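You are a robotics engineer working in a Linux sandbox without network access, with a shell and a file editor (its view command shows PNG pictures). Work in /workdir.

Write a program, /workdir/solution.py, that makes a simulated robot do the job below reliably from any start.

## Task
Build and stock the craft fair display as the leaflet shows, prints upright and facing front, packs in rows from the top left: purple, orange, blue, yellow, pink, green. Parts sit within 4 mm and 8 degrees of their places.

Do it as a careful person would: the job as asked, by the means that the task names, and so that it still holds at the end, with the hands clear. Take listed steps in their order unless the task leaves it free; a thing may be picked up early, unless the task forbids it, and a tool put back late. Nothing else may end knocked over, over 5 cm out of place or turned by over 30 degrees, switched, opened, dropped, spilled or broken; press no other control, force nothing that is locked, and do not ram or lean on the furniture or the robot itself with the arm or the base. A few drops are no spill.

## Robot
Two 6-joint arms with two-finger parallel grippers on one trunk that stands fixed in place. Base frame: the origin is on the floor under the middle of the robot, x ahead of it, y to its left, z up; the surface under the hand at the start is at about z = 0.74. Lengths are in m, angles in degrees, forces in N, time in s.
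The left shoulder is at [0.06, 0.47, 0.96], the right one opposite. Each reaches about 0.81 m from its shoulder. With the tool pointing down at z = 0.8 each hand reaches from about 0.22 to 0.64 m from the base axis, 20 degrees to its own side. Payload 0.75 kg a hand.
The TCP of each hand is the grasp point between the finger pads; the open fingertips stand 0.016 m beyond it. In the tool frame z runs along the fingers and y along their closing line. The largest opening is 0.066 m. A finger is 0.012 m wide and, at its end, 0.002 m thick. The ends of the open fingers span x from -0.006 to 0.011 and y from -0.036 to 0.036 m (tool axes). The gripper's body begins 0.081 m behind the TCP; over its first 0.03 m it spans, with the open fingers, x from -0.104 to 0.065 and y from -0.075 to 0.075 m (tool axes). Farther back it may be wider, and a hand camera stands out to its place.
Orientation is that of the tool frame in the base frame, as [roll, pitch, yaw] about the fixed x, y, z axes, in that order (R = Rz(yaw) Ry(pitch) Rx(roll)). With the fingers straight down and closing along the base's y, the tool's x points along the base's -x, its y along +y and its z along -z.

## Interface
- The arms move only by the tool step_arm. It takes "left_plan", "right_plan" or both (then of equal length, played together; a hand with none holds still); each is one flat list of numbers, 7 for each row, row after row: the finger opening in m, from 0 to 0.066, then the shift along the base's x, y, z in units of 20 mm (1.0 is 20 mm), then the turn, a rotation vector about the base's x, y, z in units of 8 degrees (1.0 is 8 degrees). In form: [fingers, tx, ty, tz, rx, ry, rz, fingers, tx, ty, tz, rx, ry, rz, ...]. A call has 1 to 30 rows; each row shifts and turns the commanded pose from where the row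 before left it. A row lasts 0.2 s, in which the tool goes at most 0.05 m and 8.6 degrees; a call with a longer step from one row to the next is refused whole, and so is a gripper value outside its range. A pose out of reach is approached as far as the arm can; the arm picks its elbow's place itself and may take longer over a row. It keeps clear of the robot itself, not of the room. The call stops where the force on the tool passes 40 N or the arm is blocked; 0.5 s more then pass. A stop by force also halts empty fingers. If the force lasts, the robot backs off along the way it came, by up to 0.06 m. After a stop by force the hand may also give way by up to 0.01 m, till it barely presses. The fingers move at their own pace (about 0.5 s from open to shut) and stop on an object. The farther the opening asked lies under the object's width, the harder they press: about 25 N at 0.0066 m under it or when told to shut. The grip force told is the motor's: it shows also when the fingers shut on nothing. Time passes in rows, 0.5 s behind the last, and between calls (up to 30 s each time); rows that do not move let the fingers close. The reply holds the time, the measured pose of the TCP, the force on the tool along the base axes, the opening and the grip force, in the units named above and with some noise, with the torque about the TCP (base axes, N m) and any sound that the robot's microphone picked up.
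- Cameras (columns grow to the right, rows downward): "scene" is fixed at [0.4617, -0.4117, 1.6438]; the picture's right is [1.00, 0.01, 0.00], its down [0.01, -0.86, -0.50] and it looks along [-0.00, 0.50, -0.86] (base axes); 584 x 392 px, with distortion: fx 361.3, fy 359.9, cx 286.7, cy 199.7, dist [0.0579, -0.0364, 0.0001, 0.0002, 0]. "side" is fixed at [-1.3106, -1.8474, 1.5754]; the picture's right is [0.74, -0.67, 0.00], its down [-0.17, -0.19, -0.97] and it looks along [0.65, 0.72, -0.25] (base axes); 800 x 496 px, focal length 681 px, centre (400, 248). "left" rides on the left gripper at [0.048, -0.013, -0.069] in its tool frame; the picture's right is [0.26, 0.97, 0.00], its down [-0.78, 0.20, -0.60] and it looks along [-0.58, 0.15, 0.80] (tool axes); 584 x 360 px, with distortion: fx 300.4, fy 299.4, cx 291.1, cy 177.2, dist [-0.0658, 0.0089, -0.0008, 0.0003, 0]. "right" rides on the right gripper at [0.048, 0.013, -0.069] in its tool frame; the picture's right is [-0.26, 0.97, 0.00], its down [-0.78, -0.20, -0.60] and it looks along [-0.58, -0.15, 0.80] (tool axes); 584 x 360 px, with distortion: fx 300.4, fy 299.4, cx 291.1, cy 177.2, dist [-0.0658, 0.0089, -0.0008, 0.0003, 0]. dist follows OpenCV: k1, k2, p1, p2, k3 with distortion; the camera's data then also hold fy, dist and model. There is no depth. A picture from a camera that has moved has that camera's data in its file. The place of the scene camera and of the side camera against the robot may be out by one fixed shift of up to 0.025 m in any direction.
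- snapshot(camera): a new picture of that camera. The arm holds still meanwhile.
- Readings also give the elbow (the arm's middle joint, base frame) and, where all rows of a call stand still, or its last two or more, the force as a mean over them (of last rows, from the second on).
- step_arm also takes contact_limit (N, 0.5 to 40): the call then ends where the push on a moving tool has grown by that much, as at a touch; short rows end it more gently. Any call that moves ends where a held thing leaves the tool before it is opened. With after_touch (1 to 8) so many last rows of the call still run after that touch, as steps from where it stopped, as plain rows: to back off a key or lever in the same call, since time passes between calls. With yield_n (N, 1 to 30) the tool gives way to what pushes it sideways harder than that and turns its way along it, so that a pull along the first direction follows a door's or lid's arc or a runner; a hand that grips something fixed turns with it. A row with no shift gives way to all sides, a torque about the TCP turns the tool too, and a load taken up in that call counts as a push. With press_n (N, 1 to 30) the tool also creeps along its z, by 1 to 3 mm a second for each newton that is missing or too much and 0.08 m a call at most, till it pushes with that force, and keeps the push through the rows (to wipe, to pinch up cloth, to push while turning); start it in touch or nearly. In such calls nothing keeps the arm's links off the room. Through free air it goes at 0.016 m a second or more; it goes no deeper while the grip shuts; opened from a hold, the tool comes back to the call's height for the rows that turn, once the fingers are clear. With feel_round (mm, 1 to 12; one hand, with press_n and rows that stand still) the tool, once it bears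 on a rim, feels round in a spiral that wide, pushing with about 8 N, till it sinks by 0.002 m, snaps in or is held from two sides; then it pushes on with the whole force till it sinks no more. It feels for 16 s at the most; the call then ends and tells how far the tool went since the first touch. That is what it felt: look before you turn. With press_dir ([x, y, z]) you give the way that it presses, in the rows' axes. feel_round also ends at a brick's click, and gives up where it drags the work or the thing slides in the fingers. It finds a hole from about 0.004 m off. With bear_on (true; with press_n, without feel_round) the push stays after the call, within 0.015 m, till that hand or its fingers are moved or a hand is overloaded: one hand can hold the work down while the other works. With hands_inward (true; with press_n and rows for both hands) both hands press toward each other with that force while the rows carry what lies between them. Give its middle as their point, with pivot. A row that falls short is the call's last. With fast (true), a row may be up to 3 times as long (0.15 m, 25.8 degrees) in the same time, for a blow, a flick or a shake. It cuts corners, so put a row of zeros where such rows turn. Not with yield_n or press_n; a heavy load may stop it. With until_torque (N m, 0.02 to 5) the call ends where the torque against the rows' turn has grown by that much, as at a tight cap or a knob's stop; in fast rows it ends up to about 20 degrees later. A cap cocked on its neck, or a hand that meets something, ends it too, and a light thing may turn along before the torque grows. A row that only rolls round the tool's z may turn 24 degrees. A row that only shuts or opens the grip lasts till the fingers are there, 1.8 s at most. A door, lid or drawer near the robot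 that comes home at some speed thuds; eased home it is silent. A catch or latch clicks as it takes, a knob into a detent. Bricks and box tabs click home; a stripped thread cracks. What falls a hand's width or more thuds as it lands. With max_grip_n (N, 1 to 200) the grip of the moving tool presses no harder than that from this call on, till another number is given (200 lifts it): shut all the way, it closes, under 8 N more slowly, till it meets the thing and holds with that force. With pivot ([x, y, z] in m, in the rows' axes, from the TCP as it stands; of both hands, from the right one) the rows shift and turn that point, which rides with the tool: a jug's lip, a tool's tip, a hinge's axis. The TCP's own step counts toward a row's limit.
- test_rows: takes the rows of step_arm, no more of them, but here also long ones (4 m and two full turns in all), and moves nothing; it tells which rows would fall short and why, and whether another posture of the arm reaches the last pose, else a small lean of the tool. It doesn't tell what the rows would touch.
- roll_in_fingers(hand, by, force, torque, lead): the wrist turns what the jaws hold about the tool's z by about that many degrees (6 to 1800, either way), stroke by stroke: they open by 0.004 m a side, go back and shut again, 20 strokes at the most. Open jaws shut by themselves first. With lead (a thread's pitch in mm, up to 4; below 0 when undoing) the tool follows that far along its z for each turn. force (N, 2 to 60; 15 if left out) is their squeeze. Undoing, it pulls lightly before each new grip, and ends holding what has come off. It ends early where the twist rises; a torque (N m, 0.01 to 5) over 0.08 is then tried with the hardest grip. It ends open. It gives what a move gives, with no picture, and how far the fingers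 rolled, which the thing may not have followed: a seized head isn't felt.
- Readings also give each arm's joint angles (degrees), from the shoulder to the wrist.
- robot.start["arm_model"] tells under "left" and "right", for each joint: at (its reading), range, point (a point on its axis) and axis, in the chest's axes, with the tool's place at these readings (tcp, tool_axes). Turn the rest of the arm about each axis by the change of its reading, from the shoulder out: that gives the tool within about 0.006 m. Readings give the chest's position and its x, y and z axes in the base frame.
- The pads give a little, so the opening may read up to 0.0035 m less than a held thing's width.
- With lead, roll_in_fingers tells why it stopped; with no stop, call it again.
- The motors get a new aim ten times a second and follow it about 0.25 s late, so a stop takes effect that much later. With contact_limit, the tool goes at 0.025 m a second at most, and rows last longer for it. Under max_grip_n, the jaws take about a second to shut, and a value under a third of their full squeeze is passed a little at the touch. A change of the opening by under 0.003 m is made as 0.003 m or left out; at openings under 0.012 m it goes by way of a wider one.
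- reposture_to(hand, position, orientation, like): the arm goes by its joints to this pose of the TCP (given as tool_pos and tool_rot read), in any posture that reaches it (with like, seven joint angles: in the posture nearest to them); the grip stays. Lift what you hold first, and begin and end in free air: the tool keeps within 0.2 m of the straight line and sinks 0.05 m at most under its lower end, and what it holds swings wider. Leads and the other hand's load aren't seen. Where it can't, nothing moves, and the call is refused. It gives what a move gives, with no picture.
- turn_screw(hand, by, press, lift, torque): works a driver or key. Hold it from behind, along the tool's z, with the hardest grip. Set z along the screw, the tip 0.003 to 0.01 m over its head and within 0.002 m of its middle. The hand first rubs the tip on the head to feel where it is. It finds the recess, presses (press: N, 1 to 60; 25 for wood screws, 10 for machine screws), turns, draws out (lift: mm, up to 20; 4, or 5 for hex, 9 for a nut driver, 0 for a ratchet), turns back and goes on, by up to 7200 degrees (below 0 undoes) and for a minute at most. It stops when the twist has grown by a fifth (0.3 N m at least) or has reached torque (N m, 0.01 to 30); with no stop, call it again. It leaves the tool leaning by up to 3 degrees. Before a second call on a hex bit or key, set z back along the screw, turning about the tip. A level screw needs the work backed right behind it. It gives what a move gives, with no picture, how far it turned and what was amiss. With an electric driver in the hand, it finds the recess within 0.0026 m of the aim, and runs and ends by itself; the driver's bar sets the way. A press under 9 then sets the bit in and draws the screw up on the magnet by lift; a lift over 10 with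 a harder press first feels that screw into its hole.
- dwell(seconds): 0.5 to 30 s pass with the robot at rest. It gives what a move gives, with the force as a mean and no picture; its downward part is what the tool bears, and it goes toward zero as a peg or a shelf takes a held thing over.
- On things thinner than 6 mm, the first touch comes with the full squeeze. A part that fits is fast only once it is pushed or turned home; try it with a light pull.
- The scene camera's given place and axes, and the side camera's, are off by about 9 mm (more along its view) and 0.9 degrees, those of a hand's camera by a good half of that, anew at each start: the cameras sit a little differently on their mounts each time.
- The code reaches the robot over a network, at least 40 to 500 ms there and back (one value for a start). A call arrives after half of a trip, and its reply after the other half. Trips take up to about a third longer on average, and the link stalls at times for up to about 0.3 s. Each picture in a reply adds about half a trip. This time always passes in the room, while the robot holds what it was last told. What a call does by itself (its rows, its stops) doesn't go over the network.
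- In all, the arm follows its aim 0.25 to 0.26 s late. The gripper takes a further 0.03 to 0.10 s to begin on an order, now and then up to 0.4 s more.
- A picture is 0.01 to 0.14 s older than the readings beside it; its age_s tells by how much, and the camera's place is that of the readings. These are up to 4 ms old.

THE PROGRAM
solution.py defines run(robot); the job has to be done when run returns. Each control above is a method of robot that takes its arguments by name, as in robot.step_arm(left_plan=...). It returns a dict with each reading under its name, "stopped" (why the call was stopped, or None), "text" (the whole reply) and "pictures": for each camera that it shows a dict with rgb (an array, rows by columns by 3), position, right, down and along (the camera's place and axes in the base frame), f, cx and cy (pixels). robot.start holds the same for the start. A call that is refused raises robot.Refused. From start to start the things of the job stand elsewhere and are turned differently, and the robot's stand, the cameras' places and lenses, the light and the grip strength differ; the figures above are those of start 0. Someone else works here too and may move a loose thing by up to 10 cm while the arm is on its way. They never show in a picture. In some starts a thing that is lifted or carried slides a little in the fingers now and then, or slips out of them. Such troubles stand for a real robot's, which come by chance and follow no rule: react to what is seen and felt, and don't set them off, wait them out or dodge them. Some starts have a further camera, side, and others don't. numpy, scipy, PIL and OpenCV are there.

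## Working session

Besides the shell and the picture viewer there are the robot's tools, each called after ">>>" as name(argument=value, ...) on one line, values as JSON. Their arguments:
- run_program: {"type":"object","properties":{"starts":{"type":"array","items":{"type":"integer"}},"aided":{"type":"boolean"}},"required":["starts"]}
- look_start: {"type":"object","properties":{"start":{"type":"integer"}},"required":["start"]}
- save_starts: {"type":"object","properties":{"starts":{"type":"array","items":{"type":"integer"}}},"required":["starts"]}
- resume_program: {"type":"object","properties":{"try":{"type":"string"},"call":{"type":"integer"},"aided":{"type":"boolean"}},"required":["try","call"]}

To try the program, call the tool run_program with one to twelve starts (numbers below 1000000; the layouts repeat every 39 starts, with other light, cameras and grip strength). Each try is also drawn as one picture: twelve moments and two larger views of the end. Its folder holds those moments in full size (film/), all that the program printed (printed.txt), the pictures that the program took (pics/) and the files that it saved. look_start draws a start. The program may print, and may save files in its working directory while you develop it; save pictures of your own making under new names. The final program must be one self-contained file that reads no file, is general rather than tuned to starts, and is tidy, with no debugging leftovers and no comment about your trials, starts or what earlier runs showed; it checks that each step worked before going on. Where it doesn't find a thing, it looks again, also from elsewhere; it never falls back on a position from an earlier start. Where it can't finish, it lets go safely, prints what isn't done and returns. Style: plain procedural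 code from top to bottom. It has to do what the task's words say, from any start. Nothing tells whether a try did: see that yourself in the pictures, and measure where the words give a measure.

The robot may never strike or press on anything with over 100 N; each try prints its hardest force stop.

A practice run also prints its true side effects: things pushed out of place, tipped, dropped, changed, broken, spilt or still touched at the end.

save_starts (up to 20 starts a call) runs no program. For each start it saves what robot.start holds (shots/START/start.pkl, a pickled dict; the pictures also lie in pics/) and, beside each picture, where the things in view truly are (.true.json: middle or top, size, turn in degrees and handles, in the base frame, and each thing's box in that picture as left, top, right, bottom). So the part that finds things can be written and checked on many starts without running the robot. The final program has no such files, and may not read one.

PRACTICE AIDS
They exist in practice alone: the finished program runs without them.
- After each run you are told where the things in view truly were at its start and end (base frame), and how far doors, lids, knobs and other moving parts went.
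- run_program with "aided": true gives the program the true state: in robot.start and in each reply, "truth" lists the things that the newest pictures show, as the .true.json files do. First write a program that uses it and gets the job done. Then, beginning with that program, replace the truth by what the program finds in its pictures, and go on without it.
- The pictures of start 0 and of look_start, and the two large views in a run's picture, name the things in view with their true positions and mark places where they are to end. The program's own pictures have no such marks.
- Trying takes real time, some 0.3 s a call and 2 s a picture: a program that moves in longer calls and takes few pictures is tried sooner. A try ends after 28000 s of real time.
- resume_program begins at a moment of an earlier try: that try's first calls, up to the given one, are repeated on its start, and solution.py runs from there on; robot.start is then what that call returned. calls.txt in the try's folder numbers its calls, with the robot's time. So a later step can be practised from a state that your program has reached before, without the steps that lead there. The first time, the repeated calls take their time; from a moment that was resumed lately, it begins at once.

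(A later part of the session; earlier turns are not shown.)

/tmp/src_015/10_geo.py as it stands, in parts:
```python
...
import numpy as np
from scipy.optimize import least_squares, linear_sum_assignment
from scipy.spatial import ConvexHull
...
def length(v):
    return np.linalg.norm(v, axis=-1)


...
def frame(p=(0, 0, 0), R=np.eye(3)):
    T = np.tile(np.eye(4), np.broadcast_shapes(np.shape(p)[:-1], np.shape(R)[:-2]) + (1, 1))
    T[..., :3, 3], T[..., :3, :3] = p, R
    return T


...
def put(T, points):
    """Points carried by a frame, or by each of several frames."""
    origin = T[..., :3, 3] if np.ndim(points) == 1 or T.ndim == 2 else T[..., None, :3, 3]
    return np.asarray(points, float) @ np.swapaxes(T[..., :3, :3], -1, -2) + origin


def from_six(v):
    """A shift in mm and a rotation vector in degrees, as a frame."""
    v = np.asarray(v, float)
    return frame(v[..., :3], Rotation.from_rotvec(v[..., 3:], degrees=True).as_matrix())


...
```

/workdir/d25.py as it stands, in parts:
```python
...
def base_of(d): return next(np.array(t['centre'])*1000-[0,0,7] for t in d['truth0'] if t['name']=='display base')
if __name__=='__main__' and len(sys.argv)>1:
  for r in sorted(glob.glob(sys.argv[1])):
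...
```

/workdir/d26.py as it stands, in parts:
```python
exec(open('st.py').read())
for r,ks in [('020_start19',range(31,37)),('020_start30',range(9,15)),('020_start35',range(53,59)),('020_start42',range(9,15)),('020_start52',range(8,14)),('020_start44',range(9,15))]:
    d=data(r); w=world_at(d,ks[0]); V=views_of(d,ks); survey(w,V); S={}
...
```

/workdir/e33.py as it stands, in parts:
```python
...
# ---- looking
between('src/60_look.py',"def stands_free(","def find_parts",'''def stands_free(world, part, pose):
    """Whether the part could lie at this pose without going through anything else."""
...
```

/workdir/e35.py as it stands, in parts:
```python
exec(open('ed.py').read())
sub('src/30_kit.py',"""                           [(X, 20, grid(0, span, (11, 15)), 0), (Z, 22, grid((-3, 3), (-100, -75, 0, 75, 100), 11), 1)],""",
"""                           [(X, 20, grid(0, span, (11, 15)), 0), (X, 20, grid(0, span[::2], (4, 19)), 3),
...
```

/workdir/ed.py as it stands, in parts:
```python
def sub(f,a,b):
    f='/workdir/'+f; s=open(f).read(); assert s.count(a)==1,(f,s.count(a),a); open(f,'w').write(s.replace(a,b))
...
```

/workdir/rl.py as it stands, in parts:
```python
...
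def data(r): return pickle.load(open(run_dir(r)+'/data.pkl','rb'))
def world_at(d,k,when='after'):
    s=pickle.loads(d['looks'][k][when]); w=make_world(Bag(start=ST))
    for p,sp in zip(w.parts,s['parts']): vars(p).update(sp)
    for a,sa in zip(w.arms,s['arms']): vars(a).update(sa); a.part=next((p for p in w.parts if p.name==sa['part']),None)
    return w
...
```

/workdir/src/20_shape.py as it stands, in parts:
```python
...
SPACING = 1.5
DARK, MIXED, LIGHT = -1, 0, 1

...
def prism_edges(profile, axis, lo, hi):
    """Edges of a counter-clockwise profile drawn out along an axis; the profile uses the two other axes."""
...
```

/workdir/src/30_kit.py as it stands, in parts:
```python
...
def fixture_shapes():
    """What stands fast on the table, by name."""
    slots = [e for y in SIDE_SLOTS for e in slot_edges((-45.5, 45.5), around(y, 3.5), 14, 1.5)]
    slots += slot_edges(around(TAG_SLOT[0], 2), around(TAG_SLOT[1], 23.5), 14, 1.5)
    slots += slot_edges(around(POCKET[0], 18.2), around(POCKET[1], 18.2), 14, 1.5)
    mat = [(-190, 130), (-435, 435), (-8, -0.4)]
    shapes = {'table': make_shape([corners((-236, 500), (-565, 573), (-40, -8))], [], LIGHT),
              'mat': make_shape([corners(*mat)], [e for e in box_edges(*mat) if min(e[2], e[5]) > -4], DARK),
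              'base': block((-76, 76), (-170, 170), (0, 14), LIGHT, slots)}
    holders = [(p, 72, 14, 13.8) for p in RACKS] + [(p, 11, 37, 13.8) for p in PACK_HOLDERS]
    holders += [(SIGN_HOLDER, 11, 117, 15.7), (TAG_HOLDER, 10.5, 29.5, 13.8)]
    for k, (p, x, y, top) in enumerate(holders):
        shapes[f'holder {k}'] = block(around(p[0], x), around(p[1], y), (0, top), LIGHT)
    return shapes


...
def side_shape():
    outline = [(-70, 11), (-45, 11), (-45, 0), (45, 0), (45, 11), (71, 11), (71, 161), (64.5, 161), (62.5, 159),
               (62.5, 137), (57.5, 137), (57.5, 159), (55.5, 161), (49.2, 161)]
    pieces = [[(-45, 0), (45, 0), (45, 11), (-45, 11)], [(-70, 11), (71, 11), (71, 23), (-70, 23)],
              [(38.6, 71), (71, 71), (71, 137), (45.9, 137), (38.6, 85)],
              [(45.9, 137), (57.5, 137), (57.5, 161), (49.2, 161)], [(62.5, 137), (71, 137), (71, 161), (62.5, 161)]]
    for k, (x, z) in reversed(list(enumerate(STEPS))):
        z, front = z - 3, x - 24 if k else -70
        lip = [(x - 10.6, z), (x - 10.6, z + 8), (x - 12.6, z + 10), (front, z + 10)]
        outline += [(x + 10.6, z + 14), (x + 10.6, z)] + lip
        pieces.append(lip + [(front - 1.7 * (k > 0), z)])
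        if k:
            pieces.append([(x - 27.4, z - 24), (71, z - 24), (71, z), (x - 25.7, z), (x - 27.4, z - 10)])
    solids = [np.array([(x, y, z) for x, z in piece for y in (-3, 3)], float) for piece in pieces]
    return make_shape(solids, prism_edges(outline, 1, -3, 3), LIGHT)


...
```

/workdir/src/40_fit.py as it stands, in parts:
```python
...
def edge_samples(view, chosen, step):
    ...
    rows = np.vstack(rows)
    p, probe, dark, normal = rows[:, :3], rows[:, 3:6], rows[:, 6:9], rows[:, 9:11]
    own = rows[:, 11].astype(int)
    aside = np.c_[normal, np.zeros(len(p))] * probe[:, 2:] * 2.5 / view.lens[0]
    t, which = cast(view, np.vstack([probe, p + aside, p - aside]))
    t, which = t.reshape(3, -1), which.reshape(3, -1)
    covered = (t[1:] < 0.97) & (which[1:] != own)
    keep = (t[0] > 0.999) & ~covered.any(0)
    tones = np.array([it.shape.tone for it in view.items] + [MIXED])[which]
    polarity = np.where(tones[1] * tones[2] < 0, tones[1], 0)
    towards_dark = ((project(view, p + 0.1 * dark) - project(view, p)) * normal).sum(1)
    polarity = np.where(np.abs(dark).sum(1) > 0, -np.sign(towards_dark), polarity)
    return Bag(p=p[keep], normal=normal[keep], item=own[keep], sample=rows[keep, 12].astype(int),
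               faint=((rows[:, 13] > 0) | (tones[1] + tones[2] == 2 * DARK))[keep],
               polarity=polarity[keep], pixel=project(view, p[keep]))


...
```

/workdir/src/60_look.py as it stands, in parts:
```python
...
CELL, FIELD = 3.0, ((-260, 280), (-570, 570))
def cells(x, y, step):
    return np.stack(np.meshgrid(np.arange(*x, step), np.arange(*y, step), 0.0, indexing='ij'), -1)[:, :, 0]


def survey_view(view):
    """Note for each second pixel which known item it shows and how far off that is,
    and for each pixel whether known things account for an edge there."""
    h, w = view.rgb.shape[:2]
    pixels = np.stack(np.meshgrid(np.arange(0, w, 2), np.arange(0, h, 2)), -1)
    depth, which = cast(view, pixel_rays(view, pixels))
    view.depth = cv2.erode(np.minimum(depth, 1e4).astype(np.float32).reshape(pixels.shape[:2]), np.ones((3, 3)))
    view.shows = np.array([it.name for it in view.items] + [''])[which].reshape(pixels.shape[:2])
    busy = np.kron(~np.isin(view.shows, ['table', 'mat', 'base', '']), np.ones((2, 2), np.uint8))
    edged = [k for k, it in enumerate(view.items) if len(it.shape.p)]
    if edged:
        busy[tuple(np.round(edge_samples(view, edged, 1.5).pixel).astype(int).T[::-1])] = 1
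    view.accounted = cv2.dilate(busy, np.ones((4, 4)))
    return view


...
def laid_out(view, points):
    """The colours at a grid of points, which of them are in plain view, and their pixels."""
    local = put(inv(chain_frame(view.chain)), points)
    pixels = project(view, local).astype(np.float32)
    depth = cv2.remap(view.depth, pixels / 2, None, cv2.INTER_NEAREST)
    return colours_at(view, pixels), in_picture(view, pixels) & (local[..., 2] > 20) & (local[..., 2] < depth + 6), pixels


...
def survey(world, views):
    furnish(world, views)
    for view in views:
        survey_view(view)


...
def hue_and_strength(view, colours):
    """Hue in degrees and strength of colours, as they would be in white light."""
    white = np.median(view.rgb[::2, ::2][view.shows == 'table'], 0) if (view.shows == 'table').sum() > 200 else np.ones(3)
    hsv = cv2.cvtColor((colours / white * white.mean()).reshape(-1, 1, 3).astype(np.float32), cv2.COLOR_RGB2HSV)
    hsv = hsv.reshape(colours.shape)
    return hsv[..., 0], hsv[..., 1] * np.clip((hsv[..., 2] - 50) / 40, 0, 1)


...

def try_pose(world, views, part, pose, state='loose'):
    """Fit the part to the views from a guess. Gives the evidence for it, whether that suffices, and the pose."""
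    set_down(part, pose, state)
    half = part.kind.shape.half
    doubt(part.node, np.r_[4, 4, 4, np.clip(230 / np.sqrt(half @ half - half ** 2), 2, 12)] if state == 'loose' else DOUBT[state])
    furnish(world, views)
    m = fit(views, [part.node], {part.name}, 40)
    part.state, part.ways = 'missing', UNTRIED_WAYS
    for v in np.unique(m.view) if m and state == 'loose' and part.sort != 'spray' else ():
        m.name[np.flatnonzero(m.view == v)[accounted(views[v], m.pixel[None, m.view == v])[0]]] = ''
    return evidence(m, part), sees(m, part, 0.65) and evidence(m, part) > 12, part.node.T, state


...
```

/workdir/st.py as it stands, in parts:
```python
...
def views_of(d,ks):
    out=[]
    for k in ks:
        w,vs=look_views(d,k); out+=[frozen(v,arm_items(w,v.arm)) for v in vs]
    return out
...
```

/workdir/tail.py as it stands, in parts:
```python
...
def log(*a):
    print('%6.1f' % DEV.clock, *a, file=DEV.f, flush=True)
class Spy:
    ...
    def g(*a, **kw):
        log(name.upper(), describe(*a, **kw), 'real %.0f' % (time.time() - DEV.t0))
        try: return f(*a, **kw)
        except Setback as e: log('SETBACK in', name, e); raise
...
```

```bash
cd /workdir && cat > e1.py <<'EOF'
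exec(open('ed.py').read())
sub('src/20_shape.py','DARK, MIXED, LIGHT = -1, 0, 1','DARK, MIXED, LIGHT, WOODEN = -1, 0, 1, 2')
sub('src/40_fit.py','''    tones = np.array([it.shape.tone for it in view.items] + [MIXED])[which]''','''    tones = np.sign([it.shape.tone for it in view.items] + [MIXED])[which]''')
sub('src/30_kit.py','(0, 14), LIGHT, slots)}','(0, 14), WOODEN, slots)}')
sub('src/30_kit.py','(0, top), LIGHT)','(0, top), WOODEN)')
sub('src/30_kit.py','prism_edges(outline, 1, -3, 3), LIGHT)','prism_edges(outline, 1, -3, 3), WOODEN)')
sub('src/60_look.py','''    busy = np.kron(''','''    view.tones = np.array([it.shape.tone for it in view.items] + [MIXED])[which].reshape(pixels.shape[:2])
    view.white = np.median(view.rgb[::2, ::2][view.shows == 'table'], 0) if (view.shows == 'table').sum() > 200 else np.full(3, 180.0)
    busy = np.kron(''')
sub('src/60_look.py','''    white = np.median(view.rgb[::2, ::2][view.shows == 'table'], 0) if (view.shows == 'table').sum() > 200 else np.ones(3)
    hsv = cv2.cvtColor((colours / white * white.mean())''','''    hsv = cv2.cvtColor((colours / view.white * view.white.mean())''')
sub('src/60_look.py','''def try_pose(''','''def tone_match(view, tone):
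    """For each second pixel, how far its colour is of that tone."""
    colours = view.rgb[::2, ::2]
    hue, strength = hue_and_strength(view, colours)
    wooden = np.clip(strength / 0.1 - 1, 0, 1) * np.clip(3 - np.abs(hue - 37) / 6, 0, 1)
    bright = np.clip((colours.mean(2) / view.white.mean() - 0.35) / 0.15, 0, 1)
    return wooden if tone == WOODEN else (1 - wooden) * (1 - bright if tone == DARK else bright)


def signs_of(views, tone, points):
    """How far the views agree that something unknown of that tone fills each point, and that an edge runs through it."""
    body, rim, count = 0, 0, 1.0
    for view in views:
        match, news = tone_match(view, tone), (view.tones != (tone or LIGHT)) & (view.tones != MIXED)
        slope = sum(cv2.Sobel(np.log(view.rgb + 40), cv2.CV_32F, *d) ** 2 for d in ((0, 1), (1, 0))).mean(2)
        edges = cv2.GaussianBlur(slope / (slope + 0.4 ** 2) * (view.accounted == 0), (0, 0), 2)[::2, ::2]
        maps = np.dstack([match * np.where(news, 1, 0.05) - 2 * (1 - match), edges]).astype(np.float32)
        _, plain, pixels = laid_out(view, points)
        values = cv2.remap(maps, pixels / 2, None, cv2.INTER_LINEAR) * plain[..., None]
        body, rim, count = body + values[..., 0], rim + values[..., 1], count + plain
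    return np.where(count > 1, body / count, -0.5), rim / count


def leaning_guesses(world, views, kind, count):
    """Poses of any tilt in which the part fills what the views show of its tone, with its edges on theirs."""
    rng, step, shape = np.random.default_rng(world.effort), 5, kind.shape
    space = cells(*FIELD, step)[:, :, None] + np.arange(-10, 180, step)[:, None] * Z
    body, rim = (v.reshape(space.shape[:3]) for v in signs_of(views, shape.tone, space.reshape(len(space), -1, 3)))
    inside = rng.permutation(kind.cloud.bundles.reshape(-1, 3))[:120] - shape.centre
    outline = rng.permutation(shape.p[shape.rule == 0] if (shape.rule == 0).any() else shape.p)[:120] - shape.centre

    def worth(poses):
        total = 0
        for values, points, weight in ((body, inside, 1), (rim, outline, RIMW)):
            index = np.moveaxis(put(poses, points) - space[0, 0, 0], -1, 0) / step
            total = total + weight * map_coordinates(values, index, order=1 if len(poses) < 500 else 0, cval=-0.5).mean(1)
        return total

    likely = np.argsort(-gaussian_filter(np.maximum(body, 0) + RIMW * rim, 2).ravel())[:3000]
    poses = frame(space.reshape(-1, 3)[likely], Rotation.random(len(likely), rng).as_matrix())
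    for stride in np.geomspace(25, 2, 8):
        best = worth(poses)
        for _ in range(25):
            tried = poses @ from_six(rng.normal(size=(len(poses), 6)) * stride * rng.random((len(poses), 6)) ** 2)
            found = worth(tried)
            poses[found > best], best = tried[found > best], np.maximum(found, best)
        poses = poses[np.argsort(-best)[:int(0.6 * len(poses))]]
    chosen = []
    for pose in poses:
        if len(chosen) < count and all(length(put(pose, outline) - put(T, outline)).max() > 14 for T in chosen):
            chosen.append(pose)
    DBG[:] = [worth, body, rim]
    return [pose @ frame(-shape.centre) for pose in chosen]


def try_pose(''')
sub('src/10_geo.py','from scipy.optimize','from scipy.ndimage import gaussian_filter, map_coordinates\nfrom scipy.optimize')
EOF
python e1.py; cat > d27.py <<'EOF'
exec(open('d25.py').read().split("if __name__=='__main__' and len")[0])
RIMW=2; DBG=[]
CASES=[('020_start19',31,44,'shelf 3',(-13,137,57)),('020_start30',9,20,'side 1',(79,27,16)),('020_start31',10,22,'side 2',(105,-74,12)),('020_start35',15,27,'side 2',(-10,-166,17)),('020_start35',53,64,'shelf 2',(-27,118,57)),
('020_start37',15,28,'side 2',(-1,-85,90)),('020_start42',9,22,'side 1',(-19,-252,78)),('020_start44',9,21,'side 1',(37,-40,17)),('020_start52',8,20,'side 1',(208,-202,62))]
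def case(i,n=99):
    r,a,b,name,c=CASES[i]; d=data(r); w=world_at(d,a); V=views_of(d,range(a,min(b+1,a+n))); p=next(p for p in w.parts if p.name==name); p.state='missing'; survey(w,V); return w,V,p,np.array(c)
if len(sys.argv)>1:
  for i in eval(sys.argv[1]):
    w,V,p,c=case(i,int(sys.argv[2])); t=time.time(); G=leaning_guesses(w,V,p.kind,4); t=time.time()-t
    F=[try_pose(w,V,p,g) for g in G]; cen=p.kind.shape.centre
    print(CASES[i][0],p.name,'%.0fs'%t,*['w%.2f d%.0f>%.0f e%.0f%s'%(DBG[0]((g@frame(cen))[None])[0],length(put(g,cen)-c),length(put(f[2],cen)-c),f[0],'*'*bool(f[1])) for g,f in zip(G,F)],sep=' | ',flush=True)
EOF
(OMP_NUM_THREADS=1 python d27.py 'range(0,9,2)' 8 > /tmp/a.txt 2>&1 &) ; OMP_NUM_THREADS=1 python d27.py 'range(1,9,2)' 8; sleep 25; cat /tmp/a.txt
```

```text
020_start30 | side 1 | 3s | w1.11 d1>1 e159* | w1.01 d8>9 e-103 | w1.00 d8>3 e61 | w0.99 d9>2 e83
020_start35 | side 2 | 4s | w0.28 d101>106 e-50 | w0.27 d55>50 e-98 | w0.27 d92>88 e-87 | w0.27 d44>41 e-132
020_start37 | side 2 | 3s | w0.93 d508>508 e-29 | w0.91 d510>511 e-23 | w0.91 d513>514 e-24 | w0.90 d506>508 e-20
020_start44 | side 1 | 3s | w1.01 d41>41 e-56 | w1.00 d37>36 e-73 | w0.98 d44>47 e-66 | w0.97 d42>39 e-45
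020_start19 | shelf 3 | 3s | w0.82 d30>30 e17 | w0.80 d27>23 e4 | w0.80 d29>30 e16 | w0.79 d28>27 e1
020_start31 | side 2 | 4s | w0.95 d1>1 e122* | w0.91 d10>0 e122* | w0.83 d6>0 e111* | w0.82 d18>15 e-0
020_start35 | shelf 2 | 4s | w0.62 d5>0 e145* | w0.61 d6>0 e144* | w0.61 d5>4 e15 | w0.59 d1>1 e243*
020_start42 | side 1 | 3s | w1.03 d763>762 e7 | w1.02 d755>754 e6 | w1.00 d767>766 e-14 | w1.00 d763>760 e-17
020_start52 | side 1 | 3s | w0.95 d12>9 e2 | w0.90 d14>1 e76* | w0.88 d17>14 e-13 | w0.83 d22>14 e-5
```

```bash
cd /workdir && ls && wc -l src/* && cat build.py && cat tail.py
```

```text
a1.py
a2.py
b1.py
b2.py
ba.py
build.py
c1.py
cams1.pkl
cams2.pkl
d1.py
d10.py
d11.py
d12.py
d13.py
d14.py
d15.py
d16.py
d17.py
d18.py
d2.py
d20.py
d21.py
d22.py
d23.py
d24.py
d25.py
d26.py
d27.py
d3.py
d4.py
d5.py
d6.py
d7.py
d8.py
d9.py
dev.py
e1.py
e2.py
e3.py
e30.py
e31.py
e32.py
e33.py
e34.py
e35.py
e4.py
e5.py
ed.py
f1.py
f2.py
finger.pkl
g1.pkl
g1.py
g2.py
kin0.py
lay.pkl
lay.py
lay2.py
lib0.py
m1.py
m2.py
m3.py
m4.py
m5.py
m6.py
m7.py
m8.py
mont.py
o1.txt
o2.txt
p1.py
p2.py
p3.py
pics
pk_fit.py
rl.py
rp.py
rr.py
runs
s1.py
shots
solution.py
sp_fit.py
src
st.py
st1.py
start0
t1.py
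t2.py
t3.py
tail.py
up.py
v
w1.py
w2.py
w3.py
x_body.py
    84 src/10_geo.py
   174 src/20_shape.py
   224 src/30_kit.py
   231 src/40_fit.py
   212 src/50_arm.py
   460 src/60_look.py
   385 src/70_plan.py
   237 src/80_skill.py
   303 src/90_run.py
  2310 total
import sys,glob
s=''.join(open(f).read() for f in sorted(glob.glob('/workdir/src/*.py')))
if len(sys.argv)>1:
    s+=open('/workdir/tail.py').read()+'JOB_LIMIT = 99\nDROPS = lambda seed, k: False\n'+'\n'.join(sys.argv[2:])+'\n'
open('/workdir/solution.py','w').write(s); compile(s,'solution.py','exec'); print(len(s.split('\n')),'lines')


# ================================================================ DEV TAIL
import pickle, time, os, traceback, re
np.set_printoptions(precision=2, suppress=True, linewidth=200)
DEV = Bag(f=None, clock=0, n=0, pics=[], calls=[], world=None, truth=None, t0=time.time(), looks=[], depth=0, drop=None, dropped=set())
def log(*a):
    print('%6.1f' % DEV.clock, *a, file=DEV.f, flush=True)
class Spy:
    def __init__(s, r): s.r, s.start, s.Refused = r, r.start, r.Refused
    def __getattr__(s, name):
        def call(**kw):
            t = time.time(); dropped = False
            if name == 'step_arm' and DEV.drop and DEV.drop[0] + '_plan' in kw:
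                key = DEV.drop[0] + '_plan'; busy = np.flatnonzero(np.abs(np.reshape(kw[key], (-1, 7))[:, 1:]).max(1) > 0.05); n = len(busy)
                if n > DEV.drop[1] + 1:
                    kw = {k: np.reshape(v, (-1, 7))[:busy[DEV.drop[1] + 1] + 1].copy() for k, v in kw.items()}
                    kw[key][-2:, 0] = min(0.066, DEV.drop[2] / 1000 + 0.016)
                    kw = {k: [float(x) for x in np.vstack([v, [[v[-1, 0]] + [0] * 6] * 3]).ravel()] for k, v in kw.items()}
                    DEV.drop, dropped = None, key
                else: DEV.drop[1] = max(DEV.drop[1] - n, 2)
            rep = getattr(s.r, name)(**kw); DEV.n += 1
            if dropped:
                rep = s.r.step_arm(**{dropped: [0.0] * 21}); rep['stopped'] = 'DEV DROP'
            DEV.clock = rep.get('clock', DEV.clock); DEV.last = rep
            if 'truth' in rep: DEV.truth = rep['truth']
            DEV.calls.append((name, kw, {k: v for k, v in rep.items() if k != 'pictures'}, time.time() - t))
            if rep.get('stopped'): log('  STOPPED', rep['stopped'])
            for line in rep['text'].split('\n'):
                if not re.match(r'(clock|left_|right_|chest|left joints|right joints|stops so far|taken|stopped)', line): log('  TEXT', line[:200])
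            return rep
        return call
def draw(view, scale=1.5):
    im = cv2.resize(np.clip(view.rgb, 0, 255).astype(np.uint8), None, fx=scale, fy=scale, interpolation=cv2.INTER_CUBIC)
    s = edge_samples(view, [k for k, it in enumerate(view.items) if len(it.shape.p)], 4)
    if len(s.p):
        wh, we = edge_candidates(view, s, 3, 2); ok = (we * np.exp(-.5 * (wh / .5) ** 2)).sum(1) > .1
        for p, o in zip(s.pixel, ok):
            x, y = ((p + .5) * scale - .5); cv2.circle(im, (int(x * 16), int(y * 16)), 14, (0, 255, 0) if o else (255, 0, 0), -1, cv2.LINE_AA, 4)
    return np.ascontiguousarray(im[::-1, ::-1])
def snapshot_state(world):
    return dict(arms=[{k: (v if k not in ('part',) else (v and v.name)) for k, v in vars(a).items() if k not in ('rows', 'stated_mounts')} for a in world.arms],
                parts=[dict(name=p.name, sort=p.sort, state=p.state, colour=p.colour, ways=p.ways, seen=p.seen, home=p.home and Bag(goal=p.home.goal, state=p.home.state, rests_on=[]), chain=p.chain, node=p.node) for p in world.parts])
_hand_view = hand_view
def hand_view(world, arm):
    v = _hand_view(world, arm); DEV.pics.append((DEV.n, arm.name, v.rgb.astype(np.uint8), v.lens, arm.q.copy(), arm.width)); return v
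_look = look
def look(world, arms, parts=(), tries=30, **kw):
    before = pickle.dumps(snapshot_state(world)); old = [pose_of(p) for p in parts]; tools = [a.node.T for a in arms]; t = time.process_time()
    m = _look(world, arms, parts, tries, **kw); t = time.process_time() - t
    DEV.looks.append(dict(n=DEV.n, arms=[a.name for a in arms], parts=[p.name for p in parts], before=before, after=pickle.dumps(snapshot_state(world)), pics=list(range(len(DEV.pics) - len(arms), len(DEV.pics))), truth=DEV.truth))
    out = ['  look#%d n%d' % (len(DEV.looks) - 1, DEV.n), '%.1fs' % t, 'known %.2f/%d' % share_found(m, known_names(world) - {p.name for p in parts})]
    for a, T in zip(arms, tools): out += [a.name[0], to_six(inv(T) @ a.node.T).round(1)]
    log(*out)
    for p in on_table(world):
        if refutes(m, p): log('       REFUTED', p.name, p.state, '%.2f/%d' % share_found(m, [p.name]))
    for p, T in zip(parts, old):
        log('      ', p.name, p.state, '%.2f/%d' % share_found(m, [p.name]), 'at', to_six(pose_of(p)).round(1), 'moved', to_six(inv(T) @ pose_of(p)).round(1), *(['slip', to_six(p.node.T).round(1)] if p.state == 'held' else []), *([p.ways.round()] if p.kind.lookalikes and p is parts[0] else []))
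    return m
_play = play
def play(world, touching=()):
    want = {a.name: (a.plan[-1], len(a.rows)) for a in world.arms if a.rows}
    r = _play(world, touching)
    for a in world.arms:
        if a.name in want:
            q, n = want[a.name]; T = tool_at(a, q)
            log('    play n%d' % DEV.n, a.name[0], n, 'at', a.node.T[:3, 3].round(1), 'miss', (a.node.T - T)[:3, 3].round(1), 'dq', (a.q - q).round(2), 'w %.1f' % a.width, 'F', np.array(DEV.last[a.name + '_ft_force']))
    return r
def gs(g): T = g.T[0]; return 'lean%d sink%d w%d p%s a%s c%s' % (to_six(g.lean)[4], g.sink, g.width[0], put(T, PAD).round().astype(int), T[:3, 2].round(2), T[:3, 0].round(2))
def traced(name, describe):
    f = globals()[name]
    def g(*a, **kw):
        log(name.upper(), describe(*a, **kw), 'real %.0f' % (time.time() - DEV.t0))
        try: return f(*a, **kw)
        except Setback as e: log('SETBACK in', name, e); raise
    globals()[name] = g
_pick_up = pick_up
def pick_up(world, plan):
    _pick_up(world, plan); job = next(j for j in DEV.jobs if not j.part)
    if DROPS(DEV.seed, [j.name for j in DEV.jobs].index(job.name)) and job.name not in DEV.dropped and plan.part.sort == job.sort:
        DEV.dropped.add(job.name); DEV.drop = [plan.arm.name, int(DEV.rng.integers(2, 11)), plan.arm.width]; log('WILL DROP', plan.part.name, DEV.drop)
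class Enough(BaseException): pass
_do_job = do_job
def do_job(world, jobs, job):
    if [j.name for j in jobs].index(job.name) >= JOB_LIMIT: raise Enough
    return _do_job(world, jobs, job)
traced('do_job', lambda w, js, j: j.name)
traced('pick_up', lambda w, p: '%s %s cost %.1f %s' % (p.part.name, p.arm.name, p.cost, gs(p.grip)))
traced('hand_over', lambda w, p: '%s at %s' % (gs(p.taken), to_six(p.meeting).round()))
traced('put_in', lambda w, a, j, way: '%s %s to %s' % (a.name, gs(held_grip(a)), j.goal[:3, 3].round()))
traced('put_back', lambda w, js: '')
traced('get_clear', lambda w: '')
_find_route = find_route
def find_route(arm, goal, obstacles):
    r = _find_route(arm, goal, obstacles)
    if r[1] > 0: log('  SHORT', arm.name, '%.1f' % r[1])
    return r
_take_stock = take_stock
def take_stock(world, jobs, views=None):
    log('TAKE_STOCK'); t = time.process_time(); _take_stock(world, jobs, views)
    log('  stock %.0fs' % (time.process_time() - t), [(p.name, p.state, p.colour) for p in world.parts if p.state == 'missing' or (p.sort == 'pack' and DEV.n < 60)])
    for p in world.parts:
        if p.state == 'loose' or (p.state == 'placed' and not p.job): log('       ', p.name, p.state, pose_of(p)[:3, 3].round(1), Rotation.from_matrix(pose_of(p)[:3, :3]).as_euler('yxz', degrees=True).round(1))
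_make_world = make_world
def make_world(robot):
    DEV.world = _make_world(robot); return DEV.world
_make_jobs = make_jobs
def make_jobs():
    DEV.jobs = _make_jobs(); return DEV.jobs
_run = run
def run(robot):
    DEV.f = open('log.txt', 'w'); DEV.truth0 = DEV.truth = robot.start.get('truth'); DEV.t0 = time.time()
    DEV.seed = int(abs(sum(robot.start['left_tool_pos']) + 7 * sum(robot.start['right_tool_pos'])) * 1e4); DEV.rng = np.random.default_rng(DEV.seed)
    try: _run(Spy(robot))
    except Enough: print('enough')
    except Exception: print(traceback.format_exc()[-1200:]); log(traceback.format_exc())
    for a in DEV.world.arms: log(a.name, 'errors', a.errors[6:], 'mount', to_six(inv(a.mount.T0) @ a.mount.T), 'board', to_six(a.shoulder @ inv(a.base)))
    pics = [(n, name, cv2.imencode('.png', rgb)[1], lens, q, w) for n, name, rgb, lens, q, w in DEV.pics]
    pickle.dump(dict(pics=pics, calls=DEV.calls, looks=DEV.looks, truth0=DEV.truth0), open('data.pkl', 'wb'))
    print('sim %.0f s, real %.0f s, cpu %.0f s, from %s, calls %d, done %d' % (DEV.clock, time.time() - DEV.t0, time.process_time(), time.strftime('%H:%M:%S', time.gmtime(DEV.t0)), DEV.n, sum(bool(j.part) for j in DEV.jobs)))
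```

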